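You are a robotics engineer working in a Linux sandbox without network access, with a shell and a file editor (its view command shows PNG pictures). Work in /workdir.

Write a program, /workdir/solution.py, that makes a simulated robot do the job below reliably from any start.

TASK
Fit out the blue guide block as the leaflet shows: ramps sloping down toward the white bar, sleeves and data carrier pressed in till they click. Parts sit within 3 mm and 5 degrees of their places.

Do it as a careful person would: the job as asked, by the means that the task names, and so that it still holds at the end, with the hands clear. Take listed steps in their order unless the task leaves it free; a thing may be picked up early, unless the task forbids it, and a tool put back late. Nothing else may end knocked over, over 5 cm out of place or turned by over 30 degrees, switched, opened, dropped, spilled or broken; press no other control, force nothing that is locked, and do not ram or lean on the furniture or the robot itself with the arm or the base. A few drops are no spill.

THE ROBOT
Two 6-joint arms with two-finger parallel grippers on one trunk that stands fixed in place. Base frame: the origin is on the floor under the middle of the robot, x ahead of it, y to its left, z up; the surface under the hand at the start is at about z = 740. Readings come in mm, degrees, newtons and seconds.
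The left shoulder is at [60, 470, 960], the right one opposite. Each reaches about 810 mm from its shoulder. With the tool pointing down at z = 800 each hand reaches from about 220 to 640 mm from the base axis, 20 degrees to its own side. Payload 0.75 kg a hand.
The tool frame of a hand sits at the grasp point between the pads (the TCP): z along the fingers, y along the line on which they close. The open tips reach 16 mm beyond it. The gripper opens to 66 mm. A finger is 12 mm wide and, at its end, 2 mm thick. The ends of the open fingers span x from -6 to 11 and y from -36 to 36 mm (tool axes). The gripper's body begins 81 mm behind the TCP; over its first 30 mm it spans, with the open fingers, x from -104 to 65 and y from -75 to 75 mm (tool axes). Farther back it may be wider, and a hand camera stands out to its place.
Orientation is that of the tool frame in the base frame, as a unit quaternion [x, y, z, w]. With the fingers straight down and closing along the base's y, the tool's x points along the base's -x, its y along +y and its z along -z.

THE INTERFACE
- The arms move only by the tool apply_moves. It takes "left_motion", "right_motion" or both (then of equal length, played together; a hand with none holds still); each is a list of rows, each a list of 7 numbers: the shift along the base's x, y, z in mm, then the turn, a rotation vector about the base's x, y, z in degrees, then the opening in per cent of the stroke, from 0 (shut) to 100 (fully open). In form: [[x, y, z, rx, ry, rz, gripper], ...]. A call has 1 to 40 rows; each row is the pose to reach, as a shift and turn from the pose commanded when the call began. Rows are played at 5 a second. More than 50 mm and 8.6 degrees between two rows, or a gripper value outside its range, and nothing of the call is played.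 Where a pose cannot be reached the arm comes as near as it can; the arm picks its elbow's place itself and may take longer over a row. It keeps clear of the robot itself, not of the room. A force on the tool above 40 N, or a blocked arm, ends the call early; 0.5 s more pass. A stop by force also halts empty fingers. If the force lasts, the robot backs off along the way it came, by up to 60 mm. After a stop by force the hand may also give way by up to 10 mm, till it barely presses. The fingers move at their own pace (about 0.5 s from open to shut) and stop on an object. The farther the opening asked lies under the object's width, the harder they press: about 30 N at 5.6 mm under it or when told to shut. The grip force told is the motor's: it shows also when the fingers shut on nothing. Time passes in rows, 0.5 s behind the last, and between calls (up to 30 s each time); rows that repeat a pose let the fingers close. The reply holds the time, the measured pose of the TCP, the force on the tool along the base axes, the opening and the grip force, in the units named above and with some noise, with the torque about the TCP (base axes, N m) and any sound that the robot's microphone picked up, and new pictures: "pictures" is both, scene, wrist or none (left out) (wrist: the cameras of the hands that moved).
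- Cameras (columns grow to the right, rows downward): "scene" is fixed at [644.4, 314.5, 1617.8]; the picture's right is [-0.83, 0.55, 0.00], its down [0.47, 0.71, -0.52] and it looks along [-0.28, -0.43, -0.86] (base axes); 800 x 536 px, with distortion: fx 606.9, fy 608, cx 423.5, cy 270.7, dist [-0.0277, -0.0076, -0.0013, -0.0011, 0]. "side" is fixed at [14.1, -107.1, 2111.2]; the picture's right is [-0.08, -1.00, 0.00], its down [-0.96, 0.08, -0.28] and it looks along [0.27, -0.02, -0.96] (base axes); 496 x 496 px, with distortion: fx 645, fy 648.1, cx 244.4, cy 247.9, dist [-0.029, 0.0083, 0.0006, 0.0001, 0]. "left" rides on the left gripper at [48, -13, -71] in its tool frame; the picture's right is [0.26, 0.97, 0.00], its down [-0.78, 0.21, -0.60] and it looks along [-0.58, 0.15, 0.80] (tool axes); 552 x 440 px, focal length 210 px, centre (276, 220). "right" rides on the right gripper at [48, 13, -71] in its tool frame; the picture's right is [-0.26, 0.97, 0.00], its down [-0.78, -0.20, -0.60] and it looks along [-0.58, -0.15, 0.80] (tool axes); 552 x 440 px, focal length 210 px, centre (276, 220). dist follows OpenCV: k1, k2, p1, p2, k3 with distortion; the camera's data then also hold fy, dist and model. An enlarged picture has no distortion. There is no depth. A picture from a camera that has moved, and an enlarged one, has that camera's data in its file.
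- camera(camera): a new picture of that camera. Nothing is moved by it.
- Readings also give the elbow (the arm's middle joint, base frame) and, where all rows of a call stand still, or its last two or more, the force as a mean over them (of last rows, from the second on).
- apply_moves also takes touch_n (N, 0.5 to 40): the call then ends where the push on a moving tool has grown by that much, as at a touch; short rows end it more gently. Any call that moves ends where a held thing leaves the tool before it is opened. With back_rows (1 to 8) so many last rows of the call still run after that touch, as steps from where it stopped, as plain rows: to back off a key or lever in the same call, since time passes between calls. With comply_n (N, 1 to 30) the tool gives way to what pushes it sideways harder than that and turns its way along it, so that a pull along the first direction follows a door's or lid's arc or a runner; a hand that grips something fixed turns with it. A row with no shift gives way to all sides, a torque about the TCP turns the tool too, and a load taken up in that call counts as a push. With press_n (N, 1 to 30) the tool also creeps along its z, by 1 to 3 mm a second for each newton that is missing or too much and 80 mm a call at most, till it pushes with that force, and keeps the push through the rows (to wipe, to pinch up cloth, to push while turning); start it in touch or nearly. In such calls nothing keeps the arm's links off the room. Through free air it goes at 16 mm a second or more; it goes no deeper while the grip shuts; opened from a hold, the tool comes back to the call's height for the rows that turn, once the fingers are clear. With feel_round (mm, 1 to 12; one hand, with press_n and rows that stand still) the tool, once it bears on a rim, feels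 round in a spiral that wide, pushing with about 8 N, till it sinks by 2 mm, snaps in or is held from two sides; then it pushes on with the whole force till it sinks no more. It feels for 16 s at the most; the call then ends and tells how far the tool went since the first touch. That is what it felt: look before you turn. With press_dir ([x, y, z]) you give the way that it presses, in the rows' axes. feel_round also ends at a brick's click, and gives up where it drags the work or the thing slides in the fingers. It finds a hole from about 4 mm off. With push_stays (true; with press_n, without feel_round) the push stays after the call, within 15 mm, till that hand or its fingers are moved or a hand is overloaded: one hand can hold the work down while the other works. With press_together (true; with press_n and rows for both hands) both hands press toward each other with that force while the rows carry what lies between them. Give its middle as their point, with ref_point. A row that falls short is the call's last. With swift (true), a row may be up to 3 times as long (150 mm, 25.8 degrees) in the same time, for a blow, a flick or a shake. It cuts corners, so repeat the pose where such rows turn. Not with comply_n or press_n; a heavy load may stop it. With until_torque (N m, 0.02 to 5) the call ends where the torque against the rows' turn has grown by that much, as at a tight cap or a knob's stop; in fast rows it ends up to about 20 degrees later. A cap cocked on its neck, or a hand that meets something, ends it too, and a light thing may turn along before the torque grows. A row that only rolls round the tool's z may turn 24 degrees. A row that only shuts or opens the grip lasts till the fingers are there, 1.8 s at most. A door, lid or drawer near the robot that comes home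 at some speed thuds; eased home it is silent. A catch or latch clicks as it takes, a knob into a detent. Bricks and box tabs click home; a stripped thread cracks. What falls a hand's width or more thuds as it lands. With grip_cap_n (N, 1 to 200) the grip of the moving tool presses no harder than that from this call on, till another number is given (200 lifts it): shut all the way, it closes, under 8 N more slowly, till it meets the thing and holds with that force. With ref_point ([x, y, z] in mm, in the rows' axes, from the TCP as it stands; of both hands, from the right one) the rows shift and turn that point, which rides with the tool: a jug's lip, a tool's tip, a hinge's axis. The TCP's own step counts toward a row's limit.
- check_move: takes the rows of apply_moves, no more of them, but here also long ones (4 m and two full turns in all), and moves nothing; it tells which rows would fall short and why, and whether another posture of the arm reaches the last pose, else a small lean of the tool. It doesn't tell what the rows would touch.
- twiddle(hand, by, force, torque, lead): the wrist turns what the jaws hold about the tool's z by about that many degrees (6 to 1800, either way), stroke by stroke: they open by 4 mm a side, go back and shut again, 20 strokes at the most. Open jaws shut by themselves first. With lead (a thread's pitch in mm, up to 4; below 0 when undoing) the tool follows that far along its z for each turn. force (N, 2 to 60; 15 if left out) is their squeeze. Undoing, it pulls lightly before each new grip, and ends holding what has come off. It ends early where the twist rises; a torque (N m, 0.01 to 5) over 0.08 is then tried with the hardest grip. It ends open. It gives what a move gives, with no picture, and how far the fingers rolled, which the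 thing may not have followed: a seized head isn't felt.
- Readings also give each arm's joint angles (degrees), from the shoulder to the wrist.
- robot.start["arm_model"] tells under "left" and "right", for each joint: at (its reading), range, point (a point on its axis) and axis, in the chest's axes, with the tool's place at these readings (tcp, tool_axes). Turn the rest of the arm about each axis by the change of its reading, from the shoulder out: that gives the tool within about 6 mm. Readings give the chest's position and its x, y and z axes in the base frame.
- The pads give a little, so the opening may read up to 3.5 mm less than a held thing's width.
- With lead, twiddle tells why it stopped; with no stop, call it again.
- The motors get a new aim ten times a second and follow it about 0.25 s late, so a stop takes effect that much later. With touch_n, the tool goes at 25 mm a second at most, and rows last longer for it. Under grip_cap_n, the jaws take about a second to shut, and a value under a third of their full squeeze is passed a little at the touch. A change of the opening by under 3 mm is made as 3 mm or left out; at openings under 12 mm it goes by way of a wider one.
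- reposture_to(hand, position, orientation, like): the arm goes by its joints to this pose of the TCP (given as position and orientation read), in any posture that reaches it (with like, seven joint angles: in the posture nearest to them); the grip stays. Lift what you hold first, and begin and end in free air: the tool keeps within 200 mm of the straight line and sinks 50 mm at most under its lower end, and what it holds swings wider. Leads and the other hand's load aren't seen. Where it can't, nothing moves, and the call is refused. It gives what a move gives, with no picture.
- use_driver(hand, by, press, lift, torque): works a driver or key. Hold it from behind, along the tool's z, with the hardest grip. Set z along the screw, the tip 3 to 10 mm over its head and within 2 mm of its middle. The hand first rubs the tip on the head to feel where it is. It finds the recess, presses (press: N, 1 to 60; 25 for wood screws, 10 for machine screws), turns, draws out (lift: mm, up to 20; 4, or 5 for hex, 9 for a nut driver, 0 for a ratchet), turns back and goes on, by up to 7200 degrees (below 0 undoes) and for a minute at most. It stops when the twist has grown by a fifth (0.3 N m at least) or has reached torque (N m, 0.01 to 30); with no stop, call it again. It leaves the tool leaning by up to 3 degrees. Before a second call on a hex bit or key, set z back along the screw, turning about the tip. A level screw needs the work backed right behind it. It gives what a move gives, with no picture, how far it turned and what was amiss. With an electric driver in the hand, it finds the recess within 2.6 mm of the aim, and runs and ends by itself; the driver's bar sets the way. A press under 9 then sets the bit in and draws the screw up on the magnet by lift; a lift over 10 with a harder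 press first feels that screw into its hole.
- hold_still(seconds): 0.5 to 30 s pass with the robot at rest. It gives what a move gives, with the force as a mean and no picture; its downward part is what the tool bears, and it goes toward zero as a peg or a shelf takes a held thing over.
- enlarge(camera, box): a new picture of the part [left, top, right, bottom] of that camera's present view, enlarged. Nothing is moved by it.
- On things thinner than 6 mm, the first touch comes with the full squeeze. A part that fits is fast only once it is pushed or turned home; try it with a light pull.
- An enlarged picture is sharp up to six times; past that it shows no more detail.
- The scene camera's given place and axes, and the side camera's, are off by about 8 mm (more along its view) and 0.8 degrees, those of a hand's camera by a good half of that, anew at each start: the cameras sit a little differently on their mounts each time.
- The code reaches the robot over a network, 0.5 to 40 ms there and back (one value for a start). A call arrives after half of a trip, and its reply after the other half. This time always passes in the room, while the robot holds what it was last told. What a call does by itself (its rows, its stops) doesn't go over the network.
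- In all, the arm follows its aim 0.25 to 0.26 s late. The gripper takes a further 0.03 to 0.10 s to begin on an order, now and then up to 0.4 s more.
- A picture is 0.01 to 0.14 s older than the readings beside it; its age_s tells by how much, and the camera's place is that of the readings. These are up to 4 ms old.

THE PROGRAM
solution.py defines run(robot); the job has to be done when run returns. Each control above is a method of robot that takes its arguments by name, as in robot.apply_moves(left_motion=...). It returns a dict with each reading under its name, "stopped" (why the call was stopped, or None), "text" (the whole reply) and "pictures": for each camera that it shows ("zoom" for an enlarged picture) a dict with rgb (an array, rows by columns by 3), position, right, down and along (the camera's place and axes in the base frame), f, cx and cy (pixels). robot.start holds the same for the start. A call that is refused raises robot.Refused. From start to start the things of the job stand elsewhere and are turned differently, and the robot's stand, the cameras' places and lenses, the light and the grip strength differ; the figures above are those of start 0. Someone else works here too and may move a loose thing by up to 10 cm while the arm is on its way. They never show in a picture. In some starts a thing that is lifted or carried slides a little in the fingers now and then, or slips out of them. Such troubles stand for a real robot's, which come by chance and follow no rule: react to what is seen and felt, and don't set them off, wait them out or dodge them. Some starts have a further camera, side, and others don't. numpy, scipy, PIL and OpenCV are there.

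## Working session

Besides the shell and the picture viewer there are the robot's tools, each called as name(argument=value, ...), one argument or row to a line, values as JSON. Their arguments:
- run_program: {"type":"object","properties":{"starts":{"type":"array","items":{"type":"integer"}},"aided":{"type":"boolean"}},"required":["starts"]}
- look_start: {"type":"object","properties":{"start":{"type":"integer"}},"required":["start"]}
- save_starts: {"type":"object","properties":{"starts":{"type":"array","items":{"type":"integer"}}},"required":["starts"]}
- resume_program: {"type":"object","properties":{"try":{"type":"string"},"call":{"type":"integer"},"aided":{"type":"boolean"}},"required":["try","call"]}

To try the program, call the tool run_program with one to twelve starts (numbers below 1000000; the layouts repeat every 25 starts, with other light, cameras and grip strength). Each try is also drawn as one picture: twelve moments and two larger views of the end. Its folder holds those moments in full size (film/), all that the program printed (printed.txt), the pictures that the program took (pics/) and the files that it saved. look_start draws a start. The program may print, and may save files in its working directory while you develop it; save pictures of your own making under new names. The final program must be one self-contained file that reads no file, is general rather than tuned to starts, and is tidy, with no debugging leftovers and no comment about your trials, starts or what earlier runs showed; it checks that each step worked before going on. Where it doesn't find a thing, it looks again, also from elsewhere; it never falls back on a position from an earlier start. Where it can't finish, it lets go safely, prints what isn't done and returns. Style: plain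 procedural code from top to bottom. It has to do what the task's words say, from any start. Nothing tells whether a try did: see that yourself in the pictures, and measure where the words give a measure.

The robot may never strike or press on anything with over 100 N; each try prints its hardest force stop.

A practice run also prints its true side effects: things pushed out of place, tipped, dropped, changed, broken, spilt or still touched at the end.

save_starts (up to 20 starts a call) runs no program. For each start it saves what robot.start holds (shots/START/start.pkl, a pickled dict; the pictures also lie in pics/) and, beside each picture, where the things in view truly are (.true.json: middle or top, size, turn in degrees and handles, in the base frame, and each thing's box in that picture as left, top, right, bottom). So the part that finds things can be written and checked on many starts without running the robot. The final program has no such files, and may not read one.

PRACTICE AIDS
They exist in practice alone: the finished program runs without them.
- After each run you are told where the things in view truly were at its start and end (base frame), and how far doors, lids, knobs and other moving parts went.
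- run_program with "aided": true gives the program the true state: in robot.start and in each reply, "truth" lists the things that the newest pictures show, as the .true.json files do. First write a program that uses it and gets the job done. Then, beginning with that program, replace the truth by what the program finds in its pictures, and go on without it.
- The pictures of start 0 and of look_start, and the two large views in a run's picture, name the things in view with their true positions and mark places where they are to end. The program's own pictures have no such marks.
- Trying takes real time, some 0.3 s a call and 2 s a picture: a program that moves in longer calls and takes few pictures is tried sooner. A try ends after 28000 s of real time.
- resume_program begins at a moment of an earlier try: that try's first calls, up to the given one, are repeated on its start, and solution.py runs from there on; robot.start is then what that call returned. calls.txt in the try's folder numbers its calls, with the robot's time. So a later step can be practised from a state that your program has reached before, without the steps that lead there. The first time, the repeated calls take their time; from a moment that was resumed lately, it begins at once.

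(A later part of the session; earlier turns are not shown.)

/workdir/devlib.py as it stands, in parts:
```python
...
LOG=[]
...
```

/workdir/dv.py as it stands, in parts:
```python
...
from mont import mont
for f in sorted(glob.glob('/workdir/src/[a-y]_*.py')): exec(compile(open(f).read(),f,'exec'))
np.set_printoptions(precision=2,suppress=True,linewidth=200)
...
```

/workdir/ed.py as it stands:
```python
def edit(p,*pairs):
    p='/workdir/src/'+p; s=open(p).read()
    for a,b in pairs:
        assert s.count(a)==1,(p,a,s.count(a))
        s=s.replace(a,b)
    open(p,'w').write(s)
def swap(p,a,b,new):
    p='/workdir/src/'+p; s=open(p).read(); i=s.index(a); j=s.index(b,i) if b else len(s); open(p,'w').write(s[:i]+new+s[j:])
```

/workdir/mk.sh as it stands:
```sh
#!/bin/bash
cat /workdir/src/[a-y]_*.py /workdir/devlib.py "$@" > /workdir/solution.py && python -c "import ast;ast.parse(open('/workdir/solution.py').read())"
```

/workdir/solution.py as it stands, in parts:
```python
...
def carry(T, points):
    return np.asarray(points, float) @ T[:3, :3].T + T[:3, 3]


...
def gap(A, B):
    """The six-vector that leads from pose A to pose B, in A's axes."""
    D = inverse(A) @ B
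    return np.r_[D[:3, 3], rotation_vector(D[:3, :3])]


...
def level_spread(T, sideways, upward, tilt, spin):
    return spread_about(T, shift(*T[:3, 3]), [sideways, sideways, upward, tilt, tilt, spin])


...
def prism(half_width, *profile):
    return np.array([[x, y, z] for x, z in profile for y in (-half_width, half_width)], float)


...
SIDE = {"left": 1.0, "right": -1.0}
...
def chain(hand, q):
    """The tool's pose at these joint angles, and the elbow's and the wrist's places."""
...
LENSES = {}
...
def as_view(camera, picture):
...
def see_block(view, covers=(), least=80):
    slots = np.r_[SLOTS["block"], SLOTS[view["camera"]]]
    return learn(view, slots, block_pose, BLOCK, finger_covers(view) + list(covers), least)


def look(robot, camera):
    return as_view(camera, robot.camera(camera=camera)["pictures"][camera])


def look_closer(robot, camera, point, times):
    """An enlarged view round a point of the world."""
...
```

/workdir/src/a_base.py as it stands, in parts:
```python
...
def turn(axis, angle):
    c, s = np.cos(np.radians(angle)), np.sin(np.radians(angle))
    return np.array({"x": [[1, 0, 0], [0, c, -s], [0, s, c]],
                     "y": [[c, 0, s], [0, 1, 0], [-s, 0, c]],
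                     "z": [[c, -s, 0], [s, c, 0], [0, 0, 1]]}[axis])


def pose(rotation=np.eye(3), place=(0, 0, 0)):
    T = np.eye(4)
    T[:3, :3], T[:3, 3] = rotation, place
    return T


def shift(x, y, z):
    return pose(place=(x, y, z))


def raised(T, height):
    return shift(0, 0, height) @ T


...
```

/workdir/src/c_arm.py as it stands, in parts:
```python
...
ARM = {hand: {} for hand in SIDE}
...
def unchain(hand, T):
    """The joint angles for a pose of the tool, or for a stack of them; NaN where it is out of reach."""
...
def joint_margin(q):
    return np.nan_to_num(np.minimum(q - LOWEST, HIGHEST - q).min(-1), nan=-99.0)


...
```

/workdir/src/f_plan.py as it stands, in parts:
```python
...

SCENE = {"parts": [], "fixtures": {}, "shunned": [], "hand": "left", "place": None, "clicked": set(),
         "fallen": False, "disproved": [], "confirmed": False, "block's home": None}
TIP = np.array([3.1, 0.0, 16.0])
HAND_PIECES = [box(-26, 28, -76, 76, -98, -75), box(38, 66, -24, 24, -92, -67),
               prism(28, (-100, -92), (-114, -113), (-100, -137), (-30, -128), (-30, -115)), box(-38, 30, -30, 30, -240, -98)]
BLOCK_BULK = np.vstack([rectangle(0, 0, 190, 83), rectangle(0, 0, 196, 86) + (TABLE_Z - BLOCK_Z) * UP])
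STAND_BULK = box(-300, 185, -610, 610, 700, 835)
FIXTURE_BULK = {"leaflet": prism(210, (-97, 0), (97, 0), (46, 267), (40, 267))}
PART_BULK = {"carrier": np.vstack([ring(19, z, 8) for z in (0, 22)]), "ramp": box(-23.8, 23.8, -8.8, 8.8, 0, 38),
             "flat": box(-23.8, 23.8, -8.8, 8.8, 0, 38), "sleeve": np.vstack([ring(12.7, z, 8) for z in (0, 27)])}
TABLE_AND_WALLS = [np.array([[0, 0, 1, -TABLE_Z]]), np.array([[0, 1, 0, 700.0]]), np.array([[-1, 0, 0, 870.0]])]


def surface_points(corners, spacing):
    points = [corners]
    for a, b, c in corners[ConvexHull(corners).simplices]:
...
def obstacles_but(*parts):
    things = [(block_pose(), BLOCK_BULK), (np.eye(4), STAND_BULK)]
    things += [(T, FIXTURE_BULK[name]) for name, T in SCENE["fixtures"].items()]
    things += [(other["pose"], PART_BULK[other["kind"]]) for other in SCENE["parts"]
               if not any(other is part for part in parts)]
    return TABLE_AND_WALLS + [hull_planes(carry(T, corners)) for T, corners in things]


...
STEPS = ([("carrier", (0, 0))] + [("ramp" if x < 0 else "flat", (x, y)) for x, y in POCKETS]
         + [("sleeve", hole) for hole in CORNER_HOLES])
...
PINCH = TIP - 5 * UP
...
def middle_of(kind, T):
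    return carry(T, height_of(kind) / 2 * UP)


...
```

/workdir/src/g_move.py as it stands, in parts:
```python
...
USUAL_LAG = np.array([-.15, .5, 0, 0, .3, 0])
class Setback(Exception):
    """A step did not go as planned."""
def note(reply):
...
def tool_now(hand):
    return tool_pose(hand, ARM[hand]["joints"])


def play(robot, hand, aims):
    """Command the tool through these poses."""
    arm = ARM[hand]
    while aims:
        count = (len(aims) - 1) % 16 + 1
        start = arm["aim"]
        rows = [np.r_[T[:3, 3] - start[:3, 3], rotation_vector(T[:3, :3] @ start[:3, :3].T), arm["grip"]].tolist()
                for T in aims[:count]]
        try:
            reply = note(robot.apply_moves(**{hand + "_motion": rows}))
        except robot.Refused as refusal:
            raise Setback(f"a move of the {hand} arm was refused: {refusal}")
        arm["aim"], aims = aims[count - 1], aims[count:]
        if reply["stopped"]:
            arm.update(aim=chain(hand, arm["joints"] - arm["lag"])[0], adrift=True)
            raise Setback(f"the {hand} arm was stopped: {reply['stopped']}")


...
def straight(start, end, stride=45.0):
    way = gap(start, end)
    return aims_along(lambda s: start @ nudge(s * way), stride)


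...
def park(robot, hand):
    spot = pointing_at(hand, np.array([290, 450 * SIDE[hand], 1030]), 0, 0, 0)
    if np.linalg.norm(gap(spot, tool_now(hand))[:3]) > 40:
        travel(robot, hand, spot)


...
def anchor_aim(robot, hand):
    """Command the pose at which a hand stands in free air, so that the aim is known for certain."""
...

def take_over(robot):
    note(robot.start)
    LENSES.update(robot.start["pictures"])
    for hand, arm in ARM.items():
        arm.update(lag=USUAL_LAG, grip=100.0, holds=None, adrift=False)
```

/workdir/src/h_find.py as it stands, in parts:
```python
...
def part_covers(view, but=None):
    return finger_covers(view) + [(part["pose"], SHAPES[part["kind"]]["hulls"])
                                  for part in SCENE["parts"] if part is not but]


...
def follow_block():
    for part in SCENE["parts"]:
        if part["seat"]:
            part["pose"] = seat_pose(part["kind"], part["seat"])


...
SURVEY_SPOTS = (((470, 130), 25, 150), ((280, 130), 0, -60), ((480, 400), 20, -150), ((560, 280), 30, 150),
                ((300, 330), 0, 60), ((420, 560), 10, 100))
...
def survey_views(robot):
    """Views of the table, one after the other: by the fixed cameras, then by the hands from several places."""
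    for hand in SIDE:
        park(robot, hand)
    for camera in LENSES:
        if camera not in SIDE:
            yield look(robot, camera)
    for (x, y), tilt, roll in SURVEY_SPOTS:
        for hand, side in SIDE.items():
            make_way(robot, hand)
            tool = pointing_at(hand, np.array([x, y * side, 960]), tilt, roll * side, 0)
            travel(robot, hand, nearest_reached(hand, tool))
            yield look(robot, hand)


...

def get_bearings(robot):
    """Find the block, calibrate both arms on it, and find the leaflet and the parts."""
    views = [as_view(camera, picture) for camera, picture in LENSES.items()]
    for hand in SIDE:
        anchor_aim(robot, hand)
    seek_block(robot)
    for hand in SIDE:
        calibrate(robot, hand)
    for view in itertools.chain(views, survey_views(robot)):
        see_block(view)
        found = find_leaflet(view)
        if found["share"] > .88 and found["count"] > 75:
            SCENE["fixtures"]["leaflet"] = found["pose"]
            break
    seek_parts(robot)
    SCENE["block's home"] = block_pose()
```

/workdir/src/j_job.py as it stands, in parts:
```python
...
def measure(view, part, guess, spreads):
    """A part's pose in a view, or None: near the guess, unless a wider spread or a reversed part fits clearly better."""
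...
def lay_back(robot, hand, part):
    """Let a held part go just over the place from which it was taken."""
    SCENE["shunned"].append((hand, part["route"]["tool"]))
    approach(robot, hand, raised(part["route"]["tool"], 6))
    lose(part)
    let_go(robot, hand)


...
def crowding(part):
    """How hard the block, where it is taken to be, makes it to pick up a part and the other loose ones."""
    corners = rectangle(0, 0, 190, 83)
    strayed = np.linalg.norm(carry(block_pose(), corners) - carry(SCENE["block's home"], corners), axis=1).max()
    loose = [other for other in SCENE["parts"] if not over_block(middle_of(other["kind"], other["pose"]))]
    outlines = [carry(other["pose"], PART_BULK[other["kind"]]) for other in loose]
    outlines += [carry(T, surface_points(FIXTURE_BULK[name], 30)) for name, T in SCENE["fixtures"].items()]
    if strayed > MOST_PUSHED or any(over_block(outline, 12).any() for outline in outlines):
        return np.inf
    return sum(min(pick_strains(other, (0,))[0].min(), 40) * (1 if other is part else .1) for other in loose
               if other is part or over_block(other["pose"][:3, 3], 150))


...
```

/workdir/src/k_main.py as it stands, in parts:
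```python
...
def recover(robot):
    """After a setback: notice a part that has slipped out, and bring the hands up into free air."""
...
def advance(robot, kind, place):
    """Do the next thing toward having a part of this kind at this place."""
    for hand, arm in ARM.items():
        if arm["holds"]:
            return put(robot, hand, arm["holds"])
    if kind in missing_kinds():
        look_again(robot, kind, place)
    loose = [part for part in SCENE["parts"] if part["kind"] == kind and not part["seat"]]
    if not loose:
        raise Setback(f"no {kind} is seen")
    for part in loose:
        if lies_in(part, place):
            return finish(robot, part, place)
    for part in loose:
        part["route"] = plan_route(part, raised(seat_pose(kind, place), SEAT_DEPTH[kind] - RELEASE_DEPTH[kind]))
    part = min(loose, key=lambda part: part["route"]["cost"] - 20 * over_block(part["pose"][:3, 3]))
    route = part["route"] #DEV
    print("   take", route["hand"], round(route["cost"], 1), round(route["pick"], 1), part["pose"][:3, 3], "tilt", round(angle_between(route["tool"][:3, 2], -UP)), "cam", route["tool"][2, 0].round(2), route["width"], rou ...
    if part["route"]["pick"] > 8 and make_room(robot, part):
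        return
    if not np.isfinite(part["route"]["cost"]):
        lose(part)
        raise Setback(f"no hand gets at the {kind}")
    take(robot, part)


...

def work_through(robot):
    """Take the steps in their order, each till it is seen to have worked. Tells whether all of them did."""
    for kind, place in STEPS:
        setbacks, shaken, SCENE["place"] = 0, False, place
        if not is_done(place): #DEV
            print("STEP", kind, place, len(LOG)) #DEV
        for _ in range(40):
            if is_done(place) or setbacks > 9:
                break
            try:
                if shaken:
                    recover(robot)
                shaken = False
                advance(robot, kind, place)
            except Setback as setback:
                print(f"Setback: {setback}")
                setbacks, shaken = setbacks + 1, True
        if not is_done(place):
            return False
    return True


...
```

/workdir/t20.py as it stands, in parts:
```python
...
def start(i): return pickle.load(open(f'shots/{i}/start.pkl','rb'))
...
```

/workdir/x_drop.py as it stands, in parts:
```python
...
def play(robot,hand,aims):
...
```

```bash
cat /tmp/bash_jobs.1000/c6b6f4cbdd55/stdout
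```

```text
417 1.4837596565127658
OK carrier 16  [0.62 0.73 0.85 0.95] [46.74 46.74 53.8  78.32] [1.05 1.05 1.28 1.37] [0.76 0.76 1.96 6.41]
OK ramp 65  [0.78 0.8  0.95 0.98] [ 72.16  95.97 110.16 129.71] [0.23 0.26 0.3  0.48] [0.81 1.   2.83 6.51]
OK flat 56  [0.74 0.79 0.9  0.98] [ 68.58 106.57 119.84 136.64] [0.85 1.01 1.27 1.79] [0.15 0.73 2.51 7.17]
OK sleeve 36  [0.58 0.61 0.71 0.8 ] [ 74.48 107.27 125.63 153.29] [0.41 0.7  0.88 2.15] [0.64 1.   2.5  7.46]
wrong with high share
start11 72 left [348. 128.] flat 0.0 true flat 4 160 share 0.98 69 1.24
start1 47 side [440. 334.] flat -1.0 true flat 5 0 share 0.97 130 1.14
start11 45 side [582.  50.] flat -0.0 true flat 1 -91 share 0.88 121 1.1
start6 112 left [ 556. -408.] sleeve -0.0 true sleeve 80 -143 share 0.88 96 0.45
start11 45 side [546.  22.] flat -0.0 true flat 0 -87 share 0.88 118 1.0
start1 64 right [454. 138.] ramp -0.0 true ramp 11 -3 share 0.87 90 0.12
start11 128 left [438. 224.] ramp 0.0 true ramp 10 -20 share 0.84 63 0.33
start1 72 left [474. 338.] flat -1.0 true flat 7 0 share 0.84 92 1.01
start1 129 left [ 546. -574.] carrier 1.0 true carrier 16 3 share 0.8 66 1.11
start1 129 left [ 526. -476.] sleeve -1.0 true carrier 38 -176 share 0.75 100 0.68
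start1 64 right [464. 264.] flat -0.2 true flat 7 162 share 0.74 77 0.74
start1 108 left [490. 304.] flat -0.0 true flat 6 -73 share 0.74 62 0.95
start11 128 left [450. 140.] ramp 1.0 true ramp 15 -179 share 0.72 68 0.29
start1 129 left [ 528. -536.] sleeve -1.0 true carrier 5 -177 share 0.7 105 0.84
start1 54 left [454. 160.] sleeve 0.2 true ramp 13 -86 share 0.69 74 0.43
start6 46 side [686.  98.] sleeve 0.1 true flat 6 -89 share 0.67 119 1.19
start11 48 side [778. 366.] sleeve 0.0 true ramp 439 -164 share 0.66 119 0.37
start1 53 left [ 426. -476.] sleeve 1.0 true sleeve 19 -64 share 0.6 100 0.75
missed 12 of 97
   start1 46 side flat [366. 136.];   start1 56 left ramp [606. 156.];   start1 80 right sleeve [ 330. -380.];   start1 81 right sleeve [ 540. -302.];   start6 45 side sleeve [ 610. -448.];   start11 45 side ramp [392.  
```

```bash
cd /workdir && cat > x_drop2.py <<'E'

_lift=lift; DROP={'n':0}
STEPS_ALL=list(STEPS)
def lift(robot,hand):
    part=ARM[hand]['holds']; _lift(robot,hand)
    if part and part['kind']=='carrier' and DROP['n']<1 and sys._getframe(1).f_code.co_name=='take':
        DROP['n']+=1
        k=int(abs(robot.start['left_position'][0])*10)%3
        T=raised(ARM[hand]['aim'],25+20*k); play(robot,hand,straight(ARM[hand]['aim'],T))
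        best=max((T@shift(*PINCH)@pose(turn(ax,a))@shift(*-PINCH) for ax in 'xy' for a in (-50-10*k,50+10*k)),key=lambda T:joint_margin(unchain(hand,T)))
        play(robot,hand,straight(T,best))
        print('Setback: DROP',part['kind'],(tool_now(hand)@part['held'])[:3,3].round(),len(LOG))
        ARM[hand]['grip']=100.; play(robot,hand,[ARM[hand]['aim']]*3); ARM[hand]['grip']=0; play(robot,hand,[ARM[hand]['aim']]*3)
        play(robot,hand,straight(best,T))
        ARM[hand]['adrift']=True; raise Setback('injected')
_is_done=is_done
def is_done(place): return _is_done(place) or place!=(0,0)
def inspect(robot): return True
E
./mk.sh x_drop2.py
```

```text
(no output)
```

run_program(
  starts=[25,31,34,3,27,29],
)

```text
start 25: the program ran to its end; ended at 152 s after 104 calls; force stops 0; side effects: none; picture: runs/019_start25/film.png
truly, at the start (base frame, mm): guide block middle [405.0, -115.0, 782.0], turned -93.0 degrees; ramp shoe middle [424.0, 139.0, 759.0], turned 102.0 degrees; ramp shoe middle [491.0, 181.0, 759.0], turned -93.0 degrees; flat shoe middle [538.0, -98.0, 759.0], turned 3.0 degrees; flat shoe middle [348.0, 136.0, 759.0], turned 35.0 degrees; bolt sleeve middle [555.0, -237.0, 753.0], turned 68.0 degrees; bolt sleeve middle [534.0, -183.0, 753.0], turned 58.0 degrees; bolt sleeve middle [508.0, -536.0, 753.0], turned 171.0 degrees; bolt sleeve middle [428.0, -534.0, 753.0], turned 131.0 degrees; data carrier middle [570.0, -420.0, 751.0], turned 78.0 degrees
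truly, at the end (base frame, mm): guide block middle [405.0, -115.0, 782.0], turned -93.0 degrees; ramp shoe middle [424.0, 139.0, 759.0], turned 102.0 degrees; ramp shoe middle [491.0, 181.0, 759.0], turned -93.0 degrees; flat shoe middle [538.0, -98.0, 759.0], turned 3.0 degrees; flat shoe middle [348.0, 136.0, 759.0], turned 35.0 degrees; bolt sleeve middle [555.0, -237.0, 753.0], turned 68.0 degrees; bolt sleeve middle [534.0, -183.0, 753.0], turned 58.0 degrees; bolt sleeve middle [508.0, -536.0, 753.0], turned 171.0 degrees; bolt sleeve middle [428.0, -534.0, 753.0], turned 131.0 degrees; data carrier middle [405.0, -115.0, 824.0], turned 129.0 degrees; green hose plug middle [280.0, 605.0, 747.0], turned 90.0 degrees; red hose plug middle [325.0, 605.0, 747.0], turned 90.0 degrees; blue hose plug middle [235.0, 605.0, 747.0], turned 90.0 degrees; yellow hose plug middle [370.0, 605.0, 747.0], turned 90.0 degrees
DROP carrier [ 574. -431.  915.] 58; The guide block is fitted out.; wiggles 0 blocked 0 calls 105 pics 40 cpu 23

start 31: the program ran to its end; ended at 192 s after 119 calls; force stops 0; side effects: none; picture: runs/019_start31/film.png
truly, at the start (base frame, mm): guide block middle [495.0, -99.0, 782.0], turned -102.0 degrees; ramp shoe middle [332.0, 146.0, 759.0], turned 88.0 degrees; ramp shoe middle [574.0, 152.0, 759.0], turned -44.0 degrees; flat shoe middle [658.0, 101.0, 759.0], turned -151.0 degrees; flat shoe middle [309.0, 206.0, 759.0], turned 10.0 degrees; bolt sleeve middle [468.0, -553.0, 753.0], turned -51.0 degrees; bolt sleeve middle [548.0, -465.0, 753.0], turned 19.0 degrees; bolt sleeve middle [336.0, -293.0, 753.0], turned 11.0 degrees; bolt sleeve middle [603.0, -441.0, 753.0], turned -27.0 degrees; data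 carrier middle [630.0, -356.0, 751.0], turned -32.0 degrees
truly, at the end (base frame, mm): guide block middle [495.0, -99.0, 782.0], turned -102.0 degrees; ramp shoe middle [332.0, 146.0, 759.0], turned 88.0 degrees; ramp shoe middle [574.0, 152.0, 759.0], turned -44.0 degrees; flat shoe middle [658.0, 101.0, 759.0], turned -151.0 degrees; flat shoe middle [309.0, 206.0, 759.0], turned 10.0 degrees; bolt sleeve middle [468.0, -553.0, 753.0], turned -51.0 degrees; bolt sleeve middle [548.0, -465.0, 753.0], turned 19.0 degrees; bolt sleeve middle [336.0, -293.0, 753.0], turned 11.0 degrees; bolt sleeve middle [603.0, -441.0, 753.0], turned -27.0 degrees; data carrier middle [495.0, -99.0, 824.0], turned -30.0 degrees; blue hose plug middle [285.0, 655.0, 747.0], turned 90.0 degrees; green hose plug middle [330.0, 655.0, 747.0], turned 90.0 degrees; red hose plug middle [375.0, 655.0, 747.0], turned 90.0 degrees; yellow hose plug middle [420.0, 655.0, 747.0], turned 90.0 degrees
DROP carrier [ 642. -344.  903.] 55; The guide block is fitted out.; wiggles 1 blocked 0 calls 120 pics 34 cpu 19

start 34: the program ran to its end; ended at 3918 s after 3445 calls; force stops 0; side effects: none; picture: runs/019_start34/film.png
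truly, at the start (base frame, mm): guide block middle [415.0, -79.0, 782.0], turned -71.0 degrees; ramp shoe middle [337.0, 272.0, 759.0], turned 115.0 degrees; ramp shoe middle [582.0, 232.0, 759.0], turned -110.0 degrees; flat shoe middle [698.0, 240.0, 759.0], turned -117.0 degrees; flat shoe middle [407.0, 258.0, 759.0], turned -155.0 degrees; bolt sleeve middle [423.0, -347.0, 753.0], turned 61.0 degrees; bolt sleeve middle [427.0, -478.0, 753.0], turned -25.0 degrees; bolt sleeve middle [734.0, -280.0, 753.0], turned -2.0 degrees; bolt sleeve middle [325.0, -363.0, 753.0], turned 157.0 degrees; data carrier middle [615.0, -85.0, 751.0], turned -45.0 degrees; leaflet middle [762.0, -18.0, 873.0], turned -92.0 degrees
truly, at the end (base frame, mm): guide block middle [415.0, -79.0, 782.0], turned -71.0 degrees; ramp shoe middle [337.0, 272.0, 759.0], turned 115.0 degrees; ramp shoe middle [582.0, 232.0, 759.0], turned -110.0 degrees; flat shoe middle [698.0, 240.0, 759.0], turned -117.0 degrees; flat shoe middle [407.0, 258.0, 759.0], turned -155.0 degrees; bolt sleeve middle [423.0, -347.0, 753.0], turned 61.0 degrees; bolt sleeve middle [427.0, -478.0, 753.0], turned -25.0 degrees; bolt sleeve middle [734.0, -280.0, 753.0], turned -2.0 degrees; bolt sleeve middle [325.0, -363.0, 753.0], turned 157.0 degrees; data carrier middle [513.0, -131.0, 776.0], turned 107.0 degrees; blue hose plug middle [285.0, 655.0, 747.0], turned 90.0 degrees; green hose plug middle [330.0, 655.0, 747.0], turned 90.0 degrees; red hose plug middle [375.0, 655.0, 747.0], turned 90.0 degrees; yellow hose plug middle [420.0, 655.0, 747.0], turned 90.0 degrees
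DROP carrier [615. -90. 960.] 81; no carrier is seen; no carrier is seen; no carrier is seen; no carrier is seen; no carrier is seen; no carrier is seen; no carrier is seen; no carrier is seen; no carrier is seen; Not done: carrier at (0, 0); wiggles 0 blocked 0 calls 3446 pics 2726 cpu 1865

start 3: the program ran to its end; ended at 189 s after 128 calls; force stops 0; side effects: none; picture: runs/019_start3/film.png
truly, at the start (base frame, mm): guide block middle [440.0, -58.0, 782.0], turned -90.0 degrees; ramp shoe middle [495.0, 399.0, 759.0], turned -59.0 degrees; ramp shoe middle [541.0, 242.0, 759.0], turned -63.0 degrees; flat shoe middle [471.0, 227.0, 759.0], turned -157.0 degrees; flat shoe middle [531.0, 295.0, 759.0], turned -5.0 degrees; bolt sleeve middle [559.0, -127.0, 753.0], turned 15.0 degrees; bolt sleeve middle [447.0, -436.0, 753.0], turned 53.0 degrees; bolt sleeve middle [609.0, -255.0, 753.0], turned -152.0 degrees; bolt sleeve middle [369.0, -371.0, 753.0], turned 109.0 degrees; data carrier middle [309.0, -325.0, 751.0], turned 39.0 degrees
truly, at the end (base frame, mm): guide block middle [440.0, -58.0, 782.0], turned -90.0 degrees; ramp shoe middle [495.0, 399.0, 759.0], turned -59.0 degrees; ramp shoe middle [541.0, 242.0, 759.0], turned -63.0 degrees; flat shoe middle [471.0, 227.0, 759.0], turned -157.0 degrees; flat shoe middle [531.0, 295.0, 759.0], turned -5.0 degrees; bolt sleeve middle [559.0, -127.0, 753.0], turned 15.0 degrees; bolt sleeve middle [447.0, -436.0, 753.0], turned 53.0 degrees; bolt sleeve middle [609.0, -255.0, 753.0], turned -152.0 degrees; bolt sleeve middle [369.0, -371.0, 753.0], turned 103.0 degrees; data carrier middle [440.0, -58.0, 824.0], turned 14.0 degrees; blue hose plug middle [285.0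, 655.0, 747.0], turned 90.0 degrees; green hose plug middle [330.0, 655.0, 747.0], turned 90.0 degrees; red hose plug middle [375.0, 655.0, 747.0], turned 90.0 degrees
DROP carrier [ 287. -311.  922.] 65; The guide block is fitted out.; wiggles 1 blocked 0 calls 129 pics 44 cpu 21

start 27: the program ran to its end; ended at 160 s after 111 calls; force stops 0; side effects: none; picture: runs/019_start27/film.png
truly, at the start (base frame, mm): guide block middle [478.0, -102.0, 782.0], turned -89.0 degrees; ramp shoe middle [579.0, 141.0, 759.0], turned -9.0 degrees; ramp shoe middle [401.0, 217.0, 759.0], turned -57.0 degrees; flat shoe middle [564.0, 272.0, 759.0], turned -42.0 degrees; flat shoe middle [502.0, 333.0, 759.0], turned 156.0 degrees; bolt sleeve middle [659.0, -336.0, 753.0], turned 65.0 degrees; bolt sleeve middle [587.0, -370.0, 753.0], turned 177.0 degrees; bolt sleeve middle [366.0, -336.0, 753.0], turned -148.0 degrees; bolt sleeve middle [566.0, -468.0, 753.0], turned 99.0 degrees; data carrier middle [303.0, -322.0, 751.0], turned -18.0 degrees
truly, at the end (base frame, mm): guide block middle [478.0, -102.0, 782.0], turned -89.0 degrees; ramp shoe middle [579.0, 141.0, 759.0], turned -9.0 degrees; ramp shoe middle [401.0, 217.0, 759.0], turned -57.0 degrees; flat shoe middle [564.0, 272.0, 759.0], turned -42.0 degrees; flat shoe middle [502.0, 333.0, 759.0], turned 156.0 degrees; bolt sleeve middle [659.0, -336.0, 753.0], turned 65.0 degrees; bolt sleeve middle [587.0, -370.0, 753.0], turned 177.0 degrees; bolt sleeve middle [366.0, -336.0, 753.0], turned -148.0 degrees; bolt sleeve middle [566.0, -468.0, 753.0], turned 99.0 degrees; data carrier middle [478.0, -102.0, 824.0], turned 84.0 degrees; blue hose plug middle [285.0, 655.0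, 747.0], turned 90.0 degrees; green hose plug middle [330.0, 655.0, 747.0], turned 90.0 degrees; red hose plug middle [375.0, 655.0, 747.0], turned 90.0 degrees; yellow hose plug middle [420.0, 655.0, 747.0], turned 90.0 degrees
DROP carrier [ 283. -306.  939.] 67; The guide block is fitted out.; wiggles 1 blocked 0 calls 112 pics 43 cpu 20

start 29: the program ran to its end; ended at 169 s after 102 calls; force stops 0; side effects: none; picture: runs/019_start29/film.png
truly, at the start (base frame, mm): guide block middle [376.0, -104.0, 782.0], turned -82.0 degrees; ramp shoe middle [332.0, 281.0, 759.0], turned -10.0 degrees; ramp shoe middle [443.0, 153.0, 759.0], turned -97.0 degrees; flat shoe middle [549.0, 204.0, 759.0], turned -95.0 degrees; flat shoe middle [556.0, 111.0, 759.0], turned -137.0 degrees; bolt sleeve middle [325.0, -363.0, 753.0], turned 88.0 degrees; bolt sleeve middle [519.0, -466.0, 753.0], turned 157.0 degrees; bolt sleeve middle [329.0, -409.0, 753.0], turned -166.0 degrees; bolt sleeve middle [535.0, -262.0, 753.0], turned -2.0 degrees; data carrier middle [544.0, -128.0, 751.0], turned 10.0 degrees
truly, at the end (base frame, mm): guide block middle [376.0, -104.0, 782.0], turned -82.0 degrees; ramp shoe middle [332.0, 281.0, 759.0], turned -10.0 degrees; ramp shoe middle [443.0, 153.0, 759.0], turned -97.0 degrees; flat shoe middle [549.0, 204.0, 759.0], turned -95.0 degrees; flat shoe middle [556.0, 111.0, 759.0], turned -137.0 degrees; bolt sleeve middle [325.0, -363.0, 753.0], turned 88.0 degrees; bolt sleeve middle [519.0, -466.0, 753.0], turned 157.0 degrees; bolt sleeve middle [329.0, -409.0, 753.0], turned -166.0 degrees; bolt sleeve middle [535.0, -262.0, 753.0], turned -2.0 degrees; data carrier middle [376.0, -104.0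, 824.0], turned 84.0 degrees; green hose plug middle [280.0, 605.0, 747.0], turned 90.0 degrees; red hose plug middle [325.0, 605.0, 747.0], turned 90.0 degrees; blue hose plug middle [235.0, 605.0, 747.0], turned 90.0 degrees; yellow hose plug middle [370.0, 605.0, 747.0], turned 90.0 degrees
DROP carrier [ 542. -109.  941.] 55; The guide block is fitted out.; wiggles 1 blocked 0 calls 103 pics 30 cpu 18
```

View /workdir/runs/019_start34/film.png

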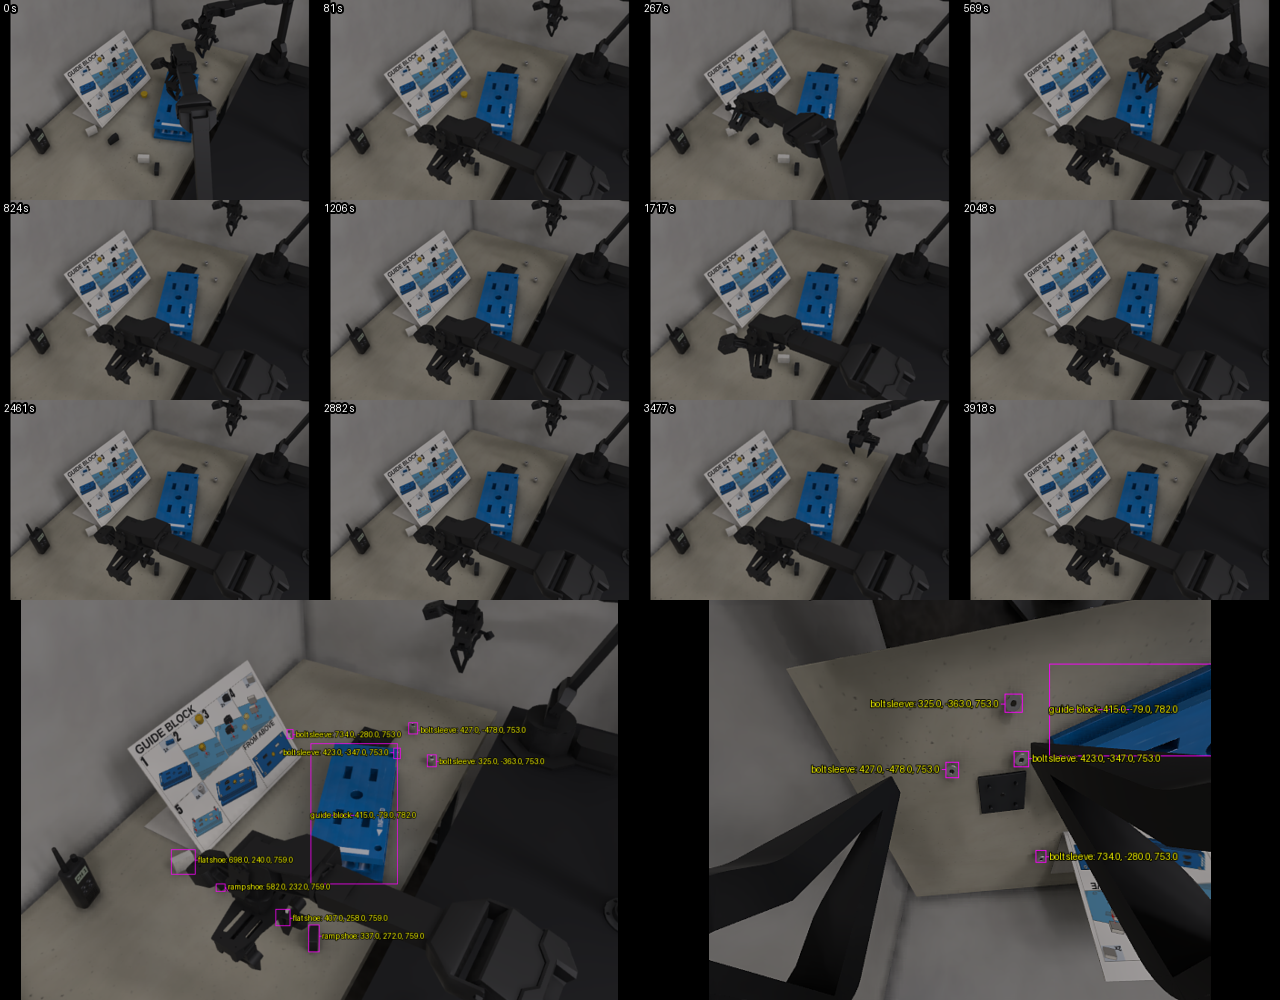

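```bash
cd /workdir; for s in 25 31 3 27 29; do echo == $s; grep -A40 DROP runs/019_start$s/trace.txt | grep -E "found|take|Setback" | cut -c1-130; done; du -sh runs; df -h . | tail -1
```

```text
== 25
Setback: DROP carrier [ 574. -431.  915.] 58
Setback: injected
   found right carrier [ 578.77 -456.69  751.83] [-0. -0.  1.] 0 0.95 47
      @ 72 found
   take right 0.6 0.0 [ 578.76 -456.69  740.83] tilt 0 cam 0.0 36.0 (0, 0) [ 2.03 48.3  70.73 -1.49 63.36  4.45]
== 31
Setback: DROP carrier [ 642. -344.  903.] 55
Setback: injected
   found right carrier [ 649.82 -312.5   756.76] [-0.96 -0.02  0.29] 59 0.83 74
      @ 63 found
   take right 8.4 1.3 [ 645.2  -321.96  753.58] tilt 14 cam 0.16 36.0 (0, 0) [ 15.37  56.16  56.57  -1.74  53.63 132.2 ]
   take right 4.1 1.4 [456.71 -69.59 838.87] tilt 35 cam -0.57 36.0 (0, 0) [ 58.92  54.1   49.2  -35.45  85.53 103.89]
== 3
Setback: DROP carrier [ 287. -311.  922.] 65
Setback: injected
   found right carrier [ 257.48 -403.73  755.82] [-0.96  0.05  0.29] -33 0.87 72
      @ 73 found
   take right 4.1 1.5 [ 249.74 -396.59  752.63] tilt 36 cam 0.58 36.0 (0, 0) [ -5.    25.3  132.99  28.76  51.78  15.  ]
   take right 0.6 0.0 [ 399.79 -193.28  825.  ] tilt 0 cam -0.0 36.0 (0, 0) [ 39.51  25.93  94.34   0.74  57.74 -48.13]
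== 27
Setback: DROP carrier [ 283. -306.  939.] 67
Setback: injected
   found right carrier [ 232.23 -242.59  756.26] [-0.96  0.    0.29] -64 0.88 77
      @ 75 found
   take right 4.4 1.8 [ 227.66 -233.12  753.05] tilt 36 cam -0.57 36.0 (0, 0) [  25.52   23.06  136.46   59.79   43.58 -135.48]
== 29
Setback: DROP carrier [ 542. -109.  941.] 55
Setback: injected
   found right carrier [ 558.3  -159.83  756.12] [-0.96 -0.03  0.29] -82 0.86 77
      @ 63 found
   take right 7.5 2.3 [ 555.58 -149.65  752.93] tilt 15 cam 0.22 36.0 (0, 0) [27.94 53.7  62.18 10.47 54.15 92.15]
5.1G	runs
/dev/vda        252G  6.7G   75G   9% /
```

```bash
cd /workdir && rm -rf runs/019_start34/pics runs/019_start34/log.pkl && python - <<'E'
from ed import *
edit('f_plan.py',('''SCENE = {"parts": [], "fixtures": {}, "shunned": [], "hand": "left", "place": None, "clicked": set(),
         "fallen": False, "disproved": [], "confirmed": False, "block's home": None}
''','''SCENE = {
    "parts": [],            # the known parts: kind, pose, and their place in the block once they are home
    "leaflet": [],          # its pose, once it is found
    "block's home": None,   # where the block stood at first
    "confirmed": False,     # the block has just been found anew
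    "hand": "left",         # the hand at work
    "place": None,          # the place that is being filled
    "clicked": set(),       # the places at which a click was heard
    "shunned": [],          # the hands and tool poses that have failed
    "disproved": [],        # the poses of supposed parts that were not there
    "fallen": False,        # a part may have fallen over
    "vain searches": 0,     # how often a part was sought all over and not found
    "shaken": False,        # the last action ended in a setback
}
'''),
('FIXTURE_BULK = {"leaflet": prism(210, (-97, 0), (97, 0), (46, 267), (40, 267))}','LEAFLET_BULK = prism(210, (-97, 0), (97, 0), (46, 267), (40, 267))'),
('[(T, FIXTURE_BULK[name]) for name, T in SCENE["fixtures"].items()]','[(T, LEAFLET_BULK) for T in SCENE["leaflet"]]'))
edit('j_job.py',('[carry(T, surface_points(FIXTURE_BULK[name], 30)) for name, T in SCENE["fixtures"].items()]','[carry(T, surface_points(LEAFLET_BULK, 30)) for T in SCENE["leaflet"]]'))
edit('g_move.py',('''        try:
            reply = note(robot.apply_moves(**{hand + "_motion": rows}))
        except robot.Refused as refusal:
            raise Setback(f"a move of the {hand} arm was refused: {refusal}")
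''','''        reply = note(robot.apply_moves(**{hand + "_motion": rows}))
'''),
('''def take_over(robot):
    note(robot.start)
    LENSES.update(robot.start["pictures"])
    for hand, arm in ARM.items():
        arm.update(lag=USUAL_LAG, grip=100.0, holds=None, adrift=False)
''','''def take_over(robot):
    """Note how the robot stands at the start. Gives the first views."""
    note(robot.start)
    LENSES.update(robot.start["pictures"])
    for hand, arm in ARM.items():
        arm.update(lag=USUAL_LAG, grip=100.0, holds=None)
        anchor_aim(robot, hand)
    return FIRST
'''))
swap('g_move.py','def take_over(robot):',None,'''def take_over(robot):
    """Note how the robot stands at the start. Gives the first views."""
    note(robot.start)
    LENSES.update(robot.start["pictures"])
    views = [as_view(camera, picture) for camera, picture in LENSES.items()]
    for hand, arm in ARM.items():
        arm.update(lag=USUAL_LAG, grip=100.0, holds=None)
        anchor_aim(robot, hand)
    return views
''')
edit('h_find.py',('''def get_bearings(robot):
    """Find the block, calibrate both arms on it, and find the leaflet and the parts."""
    views = [as_view(camera, picture) for camera, picture in LENSES.items()]
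    for hand in SIDE:
        anchor_aim(robot, hand)
''','''def get_bearings(robot, first_views):
    """Find the block, calibrate both arms on it, and find the leaflet and the parts."""
'''),('itertools.chain(views, survey_views(robot))','itertools.chain(first_views, survey_views(robot))'),
('SCENE["fixtures"]["leaflet"] = found["pose"]','SCENE["leaflet"] = [found["pose"]]'),
('''    for (x, y), tilt, roll in SURVEY_SPOTS:
''','''    height = 960 + 30 * SCENE["vain searches"]
    for (x, y), tilt, roll in SURVEY_SPOTS:
'''),('np.array([x, y * side, 960])','np.array([x, y * side, height])'))
edit('k_main.py',('''    if not loose:
        raise''','''    if not loose:
        SCENE["vain searches"] += 1
        raise'''))
swap('k_main.py','def work_through(robot):','def inspect(','''def attempt(robot, action, *details):
    """Carry out an action, after recovering from the last setback. Tells whether it went without a new one."""
    try:
        if SCENE["shaken"]:
            recover(robot)
        action(robot, *details)
        SCENE["shaken"] = False
    except (Setback, robot.Refused, ValueError) as setback:
        print(f"Setback: {setback}")
        if isinstance(setback, ValueError): traceback.print_exc(file=sys.stdout) #DEV
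        SCENE["shaken"] = True
    return not SCENE["shaken"]


def insist(robot, action, *details):
    return any(attempt(robot, action, *details) for _ in range(3))


def work_through(robot):
    """Take the steps in their order, each till it is seen to have worked. Tells whether all of them did."""
    for kind, place in STEPS:
        SCENE.update({"place": place, "vain searches": 0})
        actions, setbacks = 0, 0
        if not is_done(place): #DEV
            print("STEP", kind, place, len(LOG)) #DEV
        while not is_done(place):
            if actions > 40 or setbacks > 9 or SCENE["vain searches"] > 2:
                return False
            actions += 1
            setbacks += not attempt(robot, advance, kind, place)
    return True


''')
swap('k_main.py','def inspect(',None,'''def inspect(robot):
    """With the hands parked, look at every part once more; one that is not seen in its place counts as not done."""
    for hand in SIDE:
        park(robot, hand)
    view = look(robot, "scene")
    see_block(view, part_covers(view))
    follow_block()
    for part in SCENE["parts"]:
        T = part["pose"]
        view = look_closer(robot, "scene", middle_of(part["kind"], T), 6)
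        seen = measure(view, part, T, [level_spread(T, 1.2, 1, .5, 1), level_spread(T, 3, 3, 3, 3)])
        if seen is None or np.linalg.norm(gap(T, seen)[:3]) > 4:
            part["seat"] = None


def withdraw(robot, hand):
    """Put back what a hand still holds, and park it."""
    if ARM[hand]["holds"]:
        lay_back(robot, hand, ARM[hand]["holds"])
    park(robot, hand)


def run(robot):
    first_views = take_over(robot)
    if insist(robot, get_bearings, first_views) and work_through(robot):
        insist(robot, inspect)
        work_through(robot)
    for hand in SIDE:
        insist(robot, withdraw, hand)
    undone = [f"{kind} at {place}" for kind, place in STEPS if not is_done(place)]
    print("Not done: " + ", ".join(undone) if undone else "The guide block is fitted out.")
''')
E
grep -n "fixtures\|FIXTURE" src/*; cat > final.sh <<'E'
#!/bin/bash
cd /workdir; cat src/head.txt src/[a-y]_*.py | grep -v '#DEV$' | cat -s > /tmp/f.py
python - <<'P'
import re,ast
s=open('/workdir/src/head.txt').read()+''.join(open(f).read() for f in sorted(__import__('glob').glob('/workdir/src/[a-y]_*.py')))
s=''.join(l for l in s.splitlines(True) if not l.rstrip().endswith('#DEV'))
s=re.sub(r'\n+(# -{20})',r'\n\n\n\1',s); s=re.sub(r'\n{4,}','\n\n\n',s)
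ast.parse(s); open('/workdir/solution.py','w').write(s)
P
E
chmod +x final.sh; cat > src/head.txt <<'E'
"""Fit out the blue guide block: the data carrier, two ramp shoes, two flat shoes and four bolt sleeves.

Things are found by fitting their outlines to the pictures, and the block serves as the gauge by which
each arm's errors are learnt. Every part is looked at from close by, gripped, measured in the hand,
lowered into its place, pressed home and checked before the next one is taken.
"""
E
./final.sh; wc solution.py; awk 'length>120{print NR": "length}' solution.py | tr '\n' ' '; grep -n "print(" solution.py
```

```text
 1690 10223 78268 solution.py
188: 122 383: 121 455: 121 600: 126 743: 125 848: 121 1119: 125 1250: 121 1356: 122 1464: 121 1011:        print(refusal)
1638:        print(f"Setback: {setback}")
1690:    print("Not done: " + ", ".join(undone) if undone else "The guide block is fitted out.")
```

```bash
cd /workdir && awk 'length>120{print NR": "$0}' solution.py; python - <<'E'
import ast,collections,re
s=open('solution.py').read(); t=ast.parse(s)
names=[n.name for n in t.body if isinstance(n,(ast.FunctionDef,ast.ClassDef))]+[x.id for n in t.body if isinstance(n,ast.Assign) for tg in n.targets for x in ast.walk(tg) if isinstance(x,ast.Name)]
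loads=collections.Counter(n.id for n in ast.walk(t) if isinstance(n,ast.Name) and isinstance(n.ctx,ast.Load))
print('unused globals',[n for n in names if not loads[n]])
import builtins
for f in t.body:
    if isinstance(f,ast.FunctionDef):
        st={n.id for n in ast.walk(f) if isinstance(n,ast.Name) and isinstance(n.ctx,ast.Store)}|{a.arg for n in ast.walk(f) if isinstance(n,ast.arguments) for a in n.args+([n.vararg] if n.vararg else [])}|{n.name for n in ast.walk(f) if isinstance(n,(ast.FunctionDef,ast.ExceptHandler)) and n is not f and n.name}
        ld={n.id for n in ast.walk(f) if isinstance(n,ast.Name) and isinstance(n.ctx,ast.Load)}
        if st-ld-{'_'}: print(f.name,'unused',st-ld-{'_'})
        und=ld-st-set(names)-set(dir(builtins))-{'np','cv2','itertools','ConvexHull','Rotation'}
        if und: print(f.name,'UNDEF',und)
        if st&set(names): print(f.name,'shadows',st&set(names))
E
```

```text
188:     "carrier": shape([lathe((16.85, 22), (18.05, 20.8), (18.05, 12)), lathe((14.8, 12), (14.8, 1), (13.8, 0))], YELLOWER),
383:     offsets = s[3:-3][best] + step * np.clip(.5 * (before - after) / np.minimum(before - 2 * here + after, -1e-6), -1, 1)
455:     """Slide a guess sideways by up to span mm. For the places where it meets most edges: score, pose, step in pixels."""
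600:                prism(28, (-100, -92), (-114, -113), (-100, -137), (-30, -128), (-30, -115)), box(-38, 30, -30, 30, -240, -98)]
743:     return costs + drawbacks + (twist / np.where(widths > 30, 5, 12)) ** 2 + (cant / np.where(widths > 20, 3, 8)) ** 2, tools
848:         excess = max(np.linalg.norm(steps[:, :3], axis=1).max() / stride, np.linalg.norm(steps[:, 3:], axis=1).max() / 7)
1119:             if (found["share"] > .66 or not fallen) and is_news(view, kind, found["pose"]) and convincing(view, kind, found):
1250:     """A part's pose in a view, or None: near the guess, unless a wider spread or a reversed part fits clearly better."""
1356:     """Lower a part into its hole as far as this tool pose. If it stands on the rim, ease off and circle till it drops."""
1464:                 choices.append((cost + abs(joints_for(hand, tool) - ARM[hand]["joints"]).sum() / 300, hand, tool, point))
unused globals ['angle_between', 'run']
unchain shadows {'lift'}
hidden shadows {'enter'}
line_up shadows {'attempt'}
press unused {'cost'}
shoved shadows {'travel'}
```

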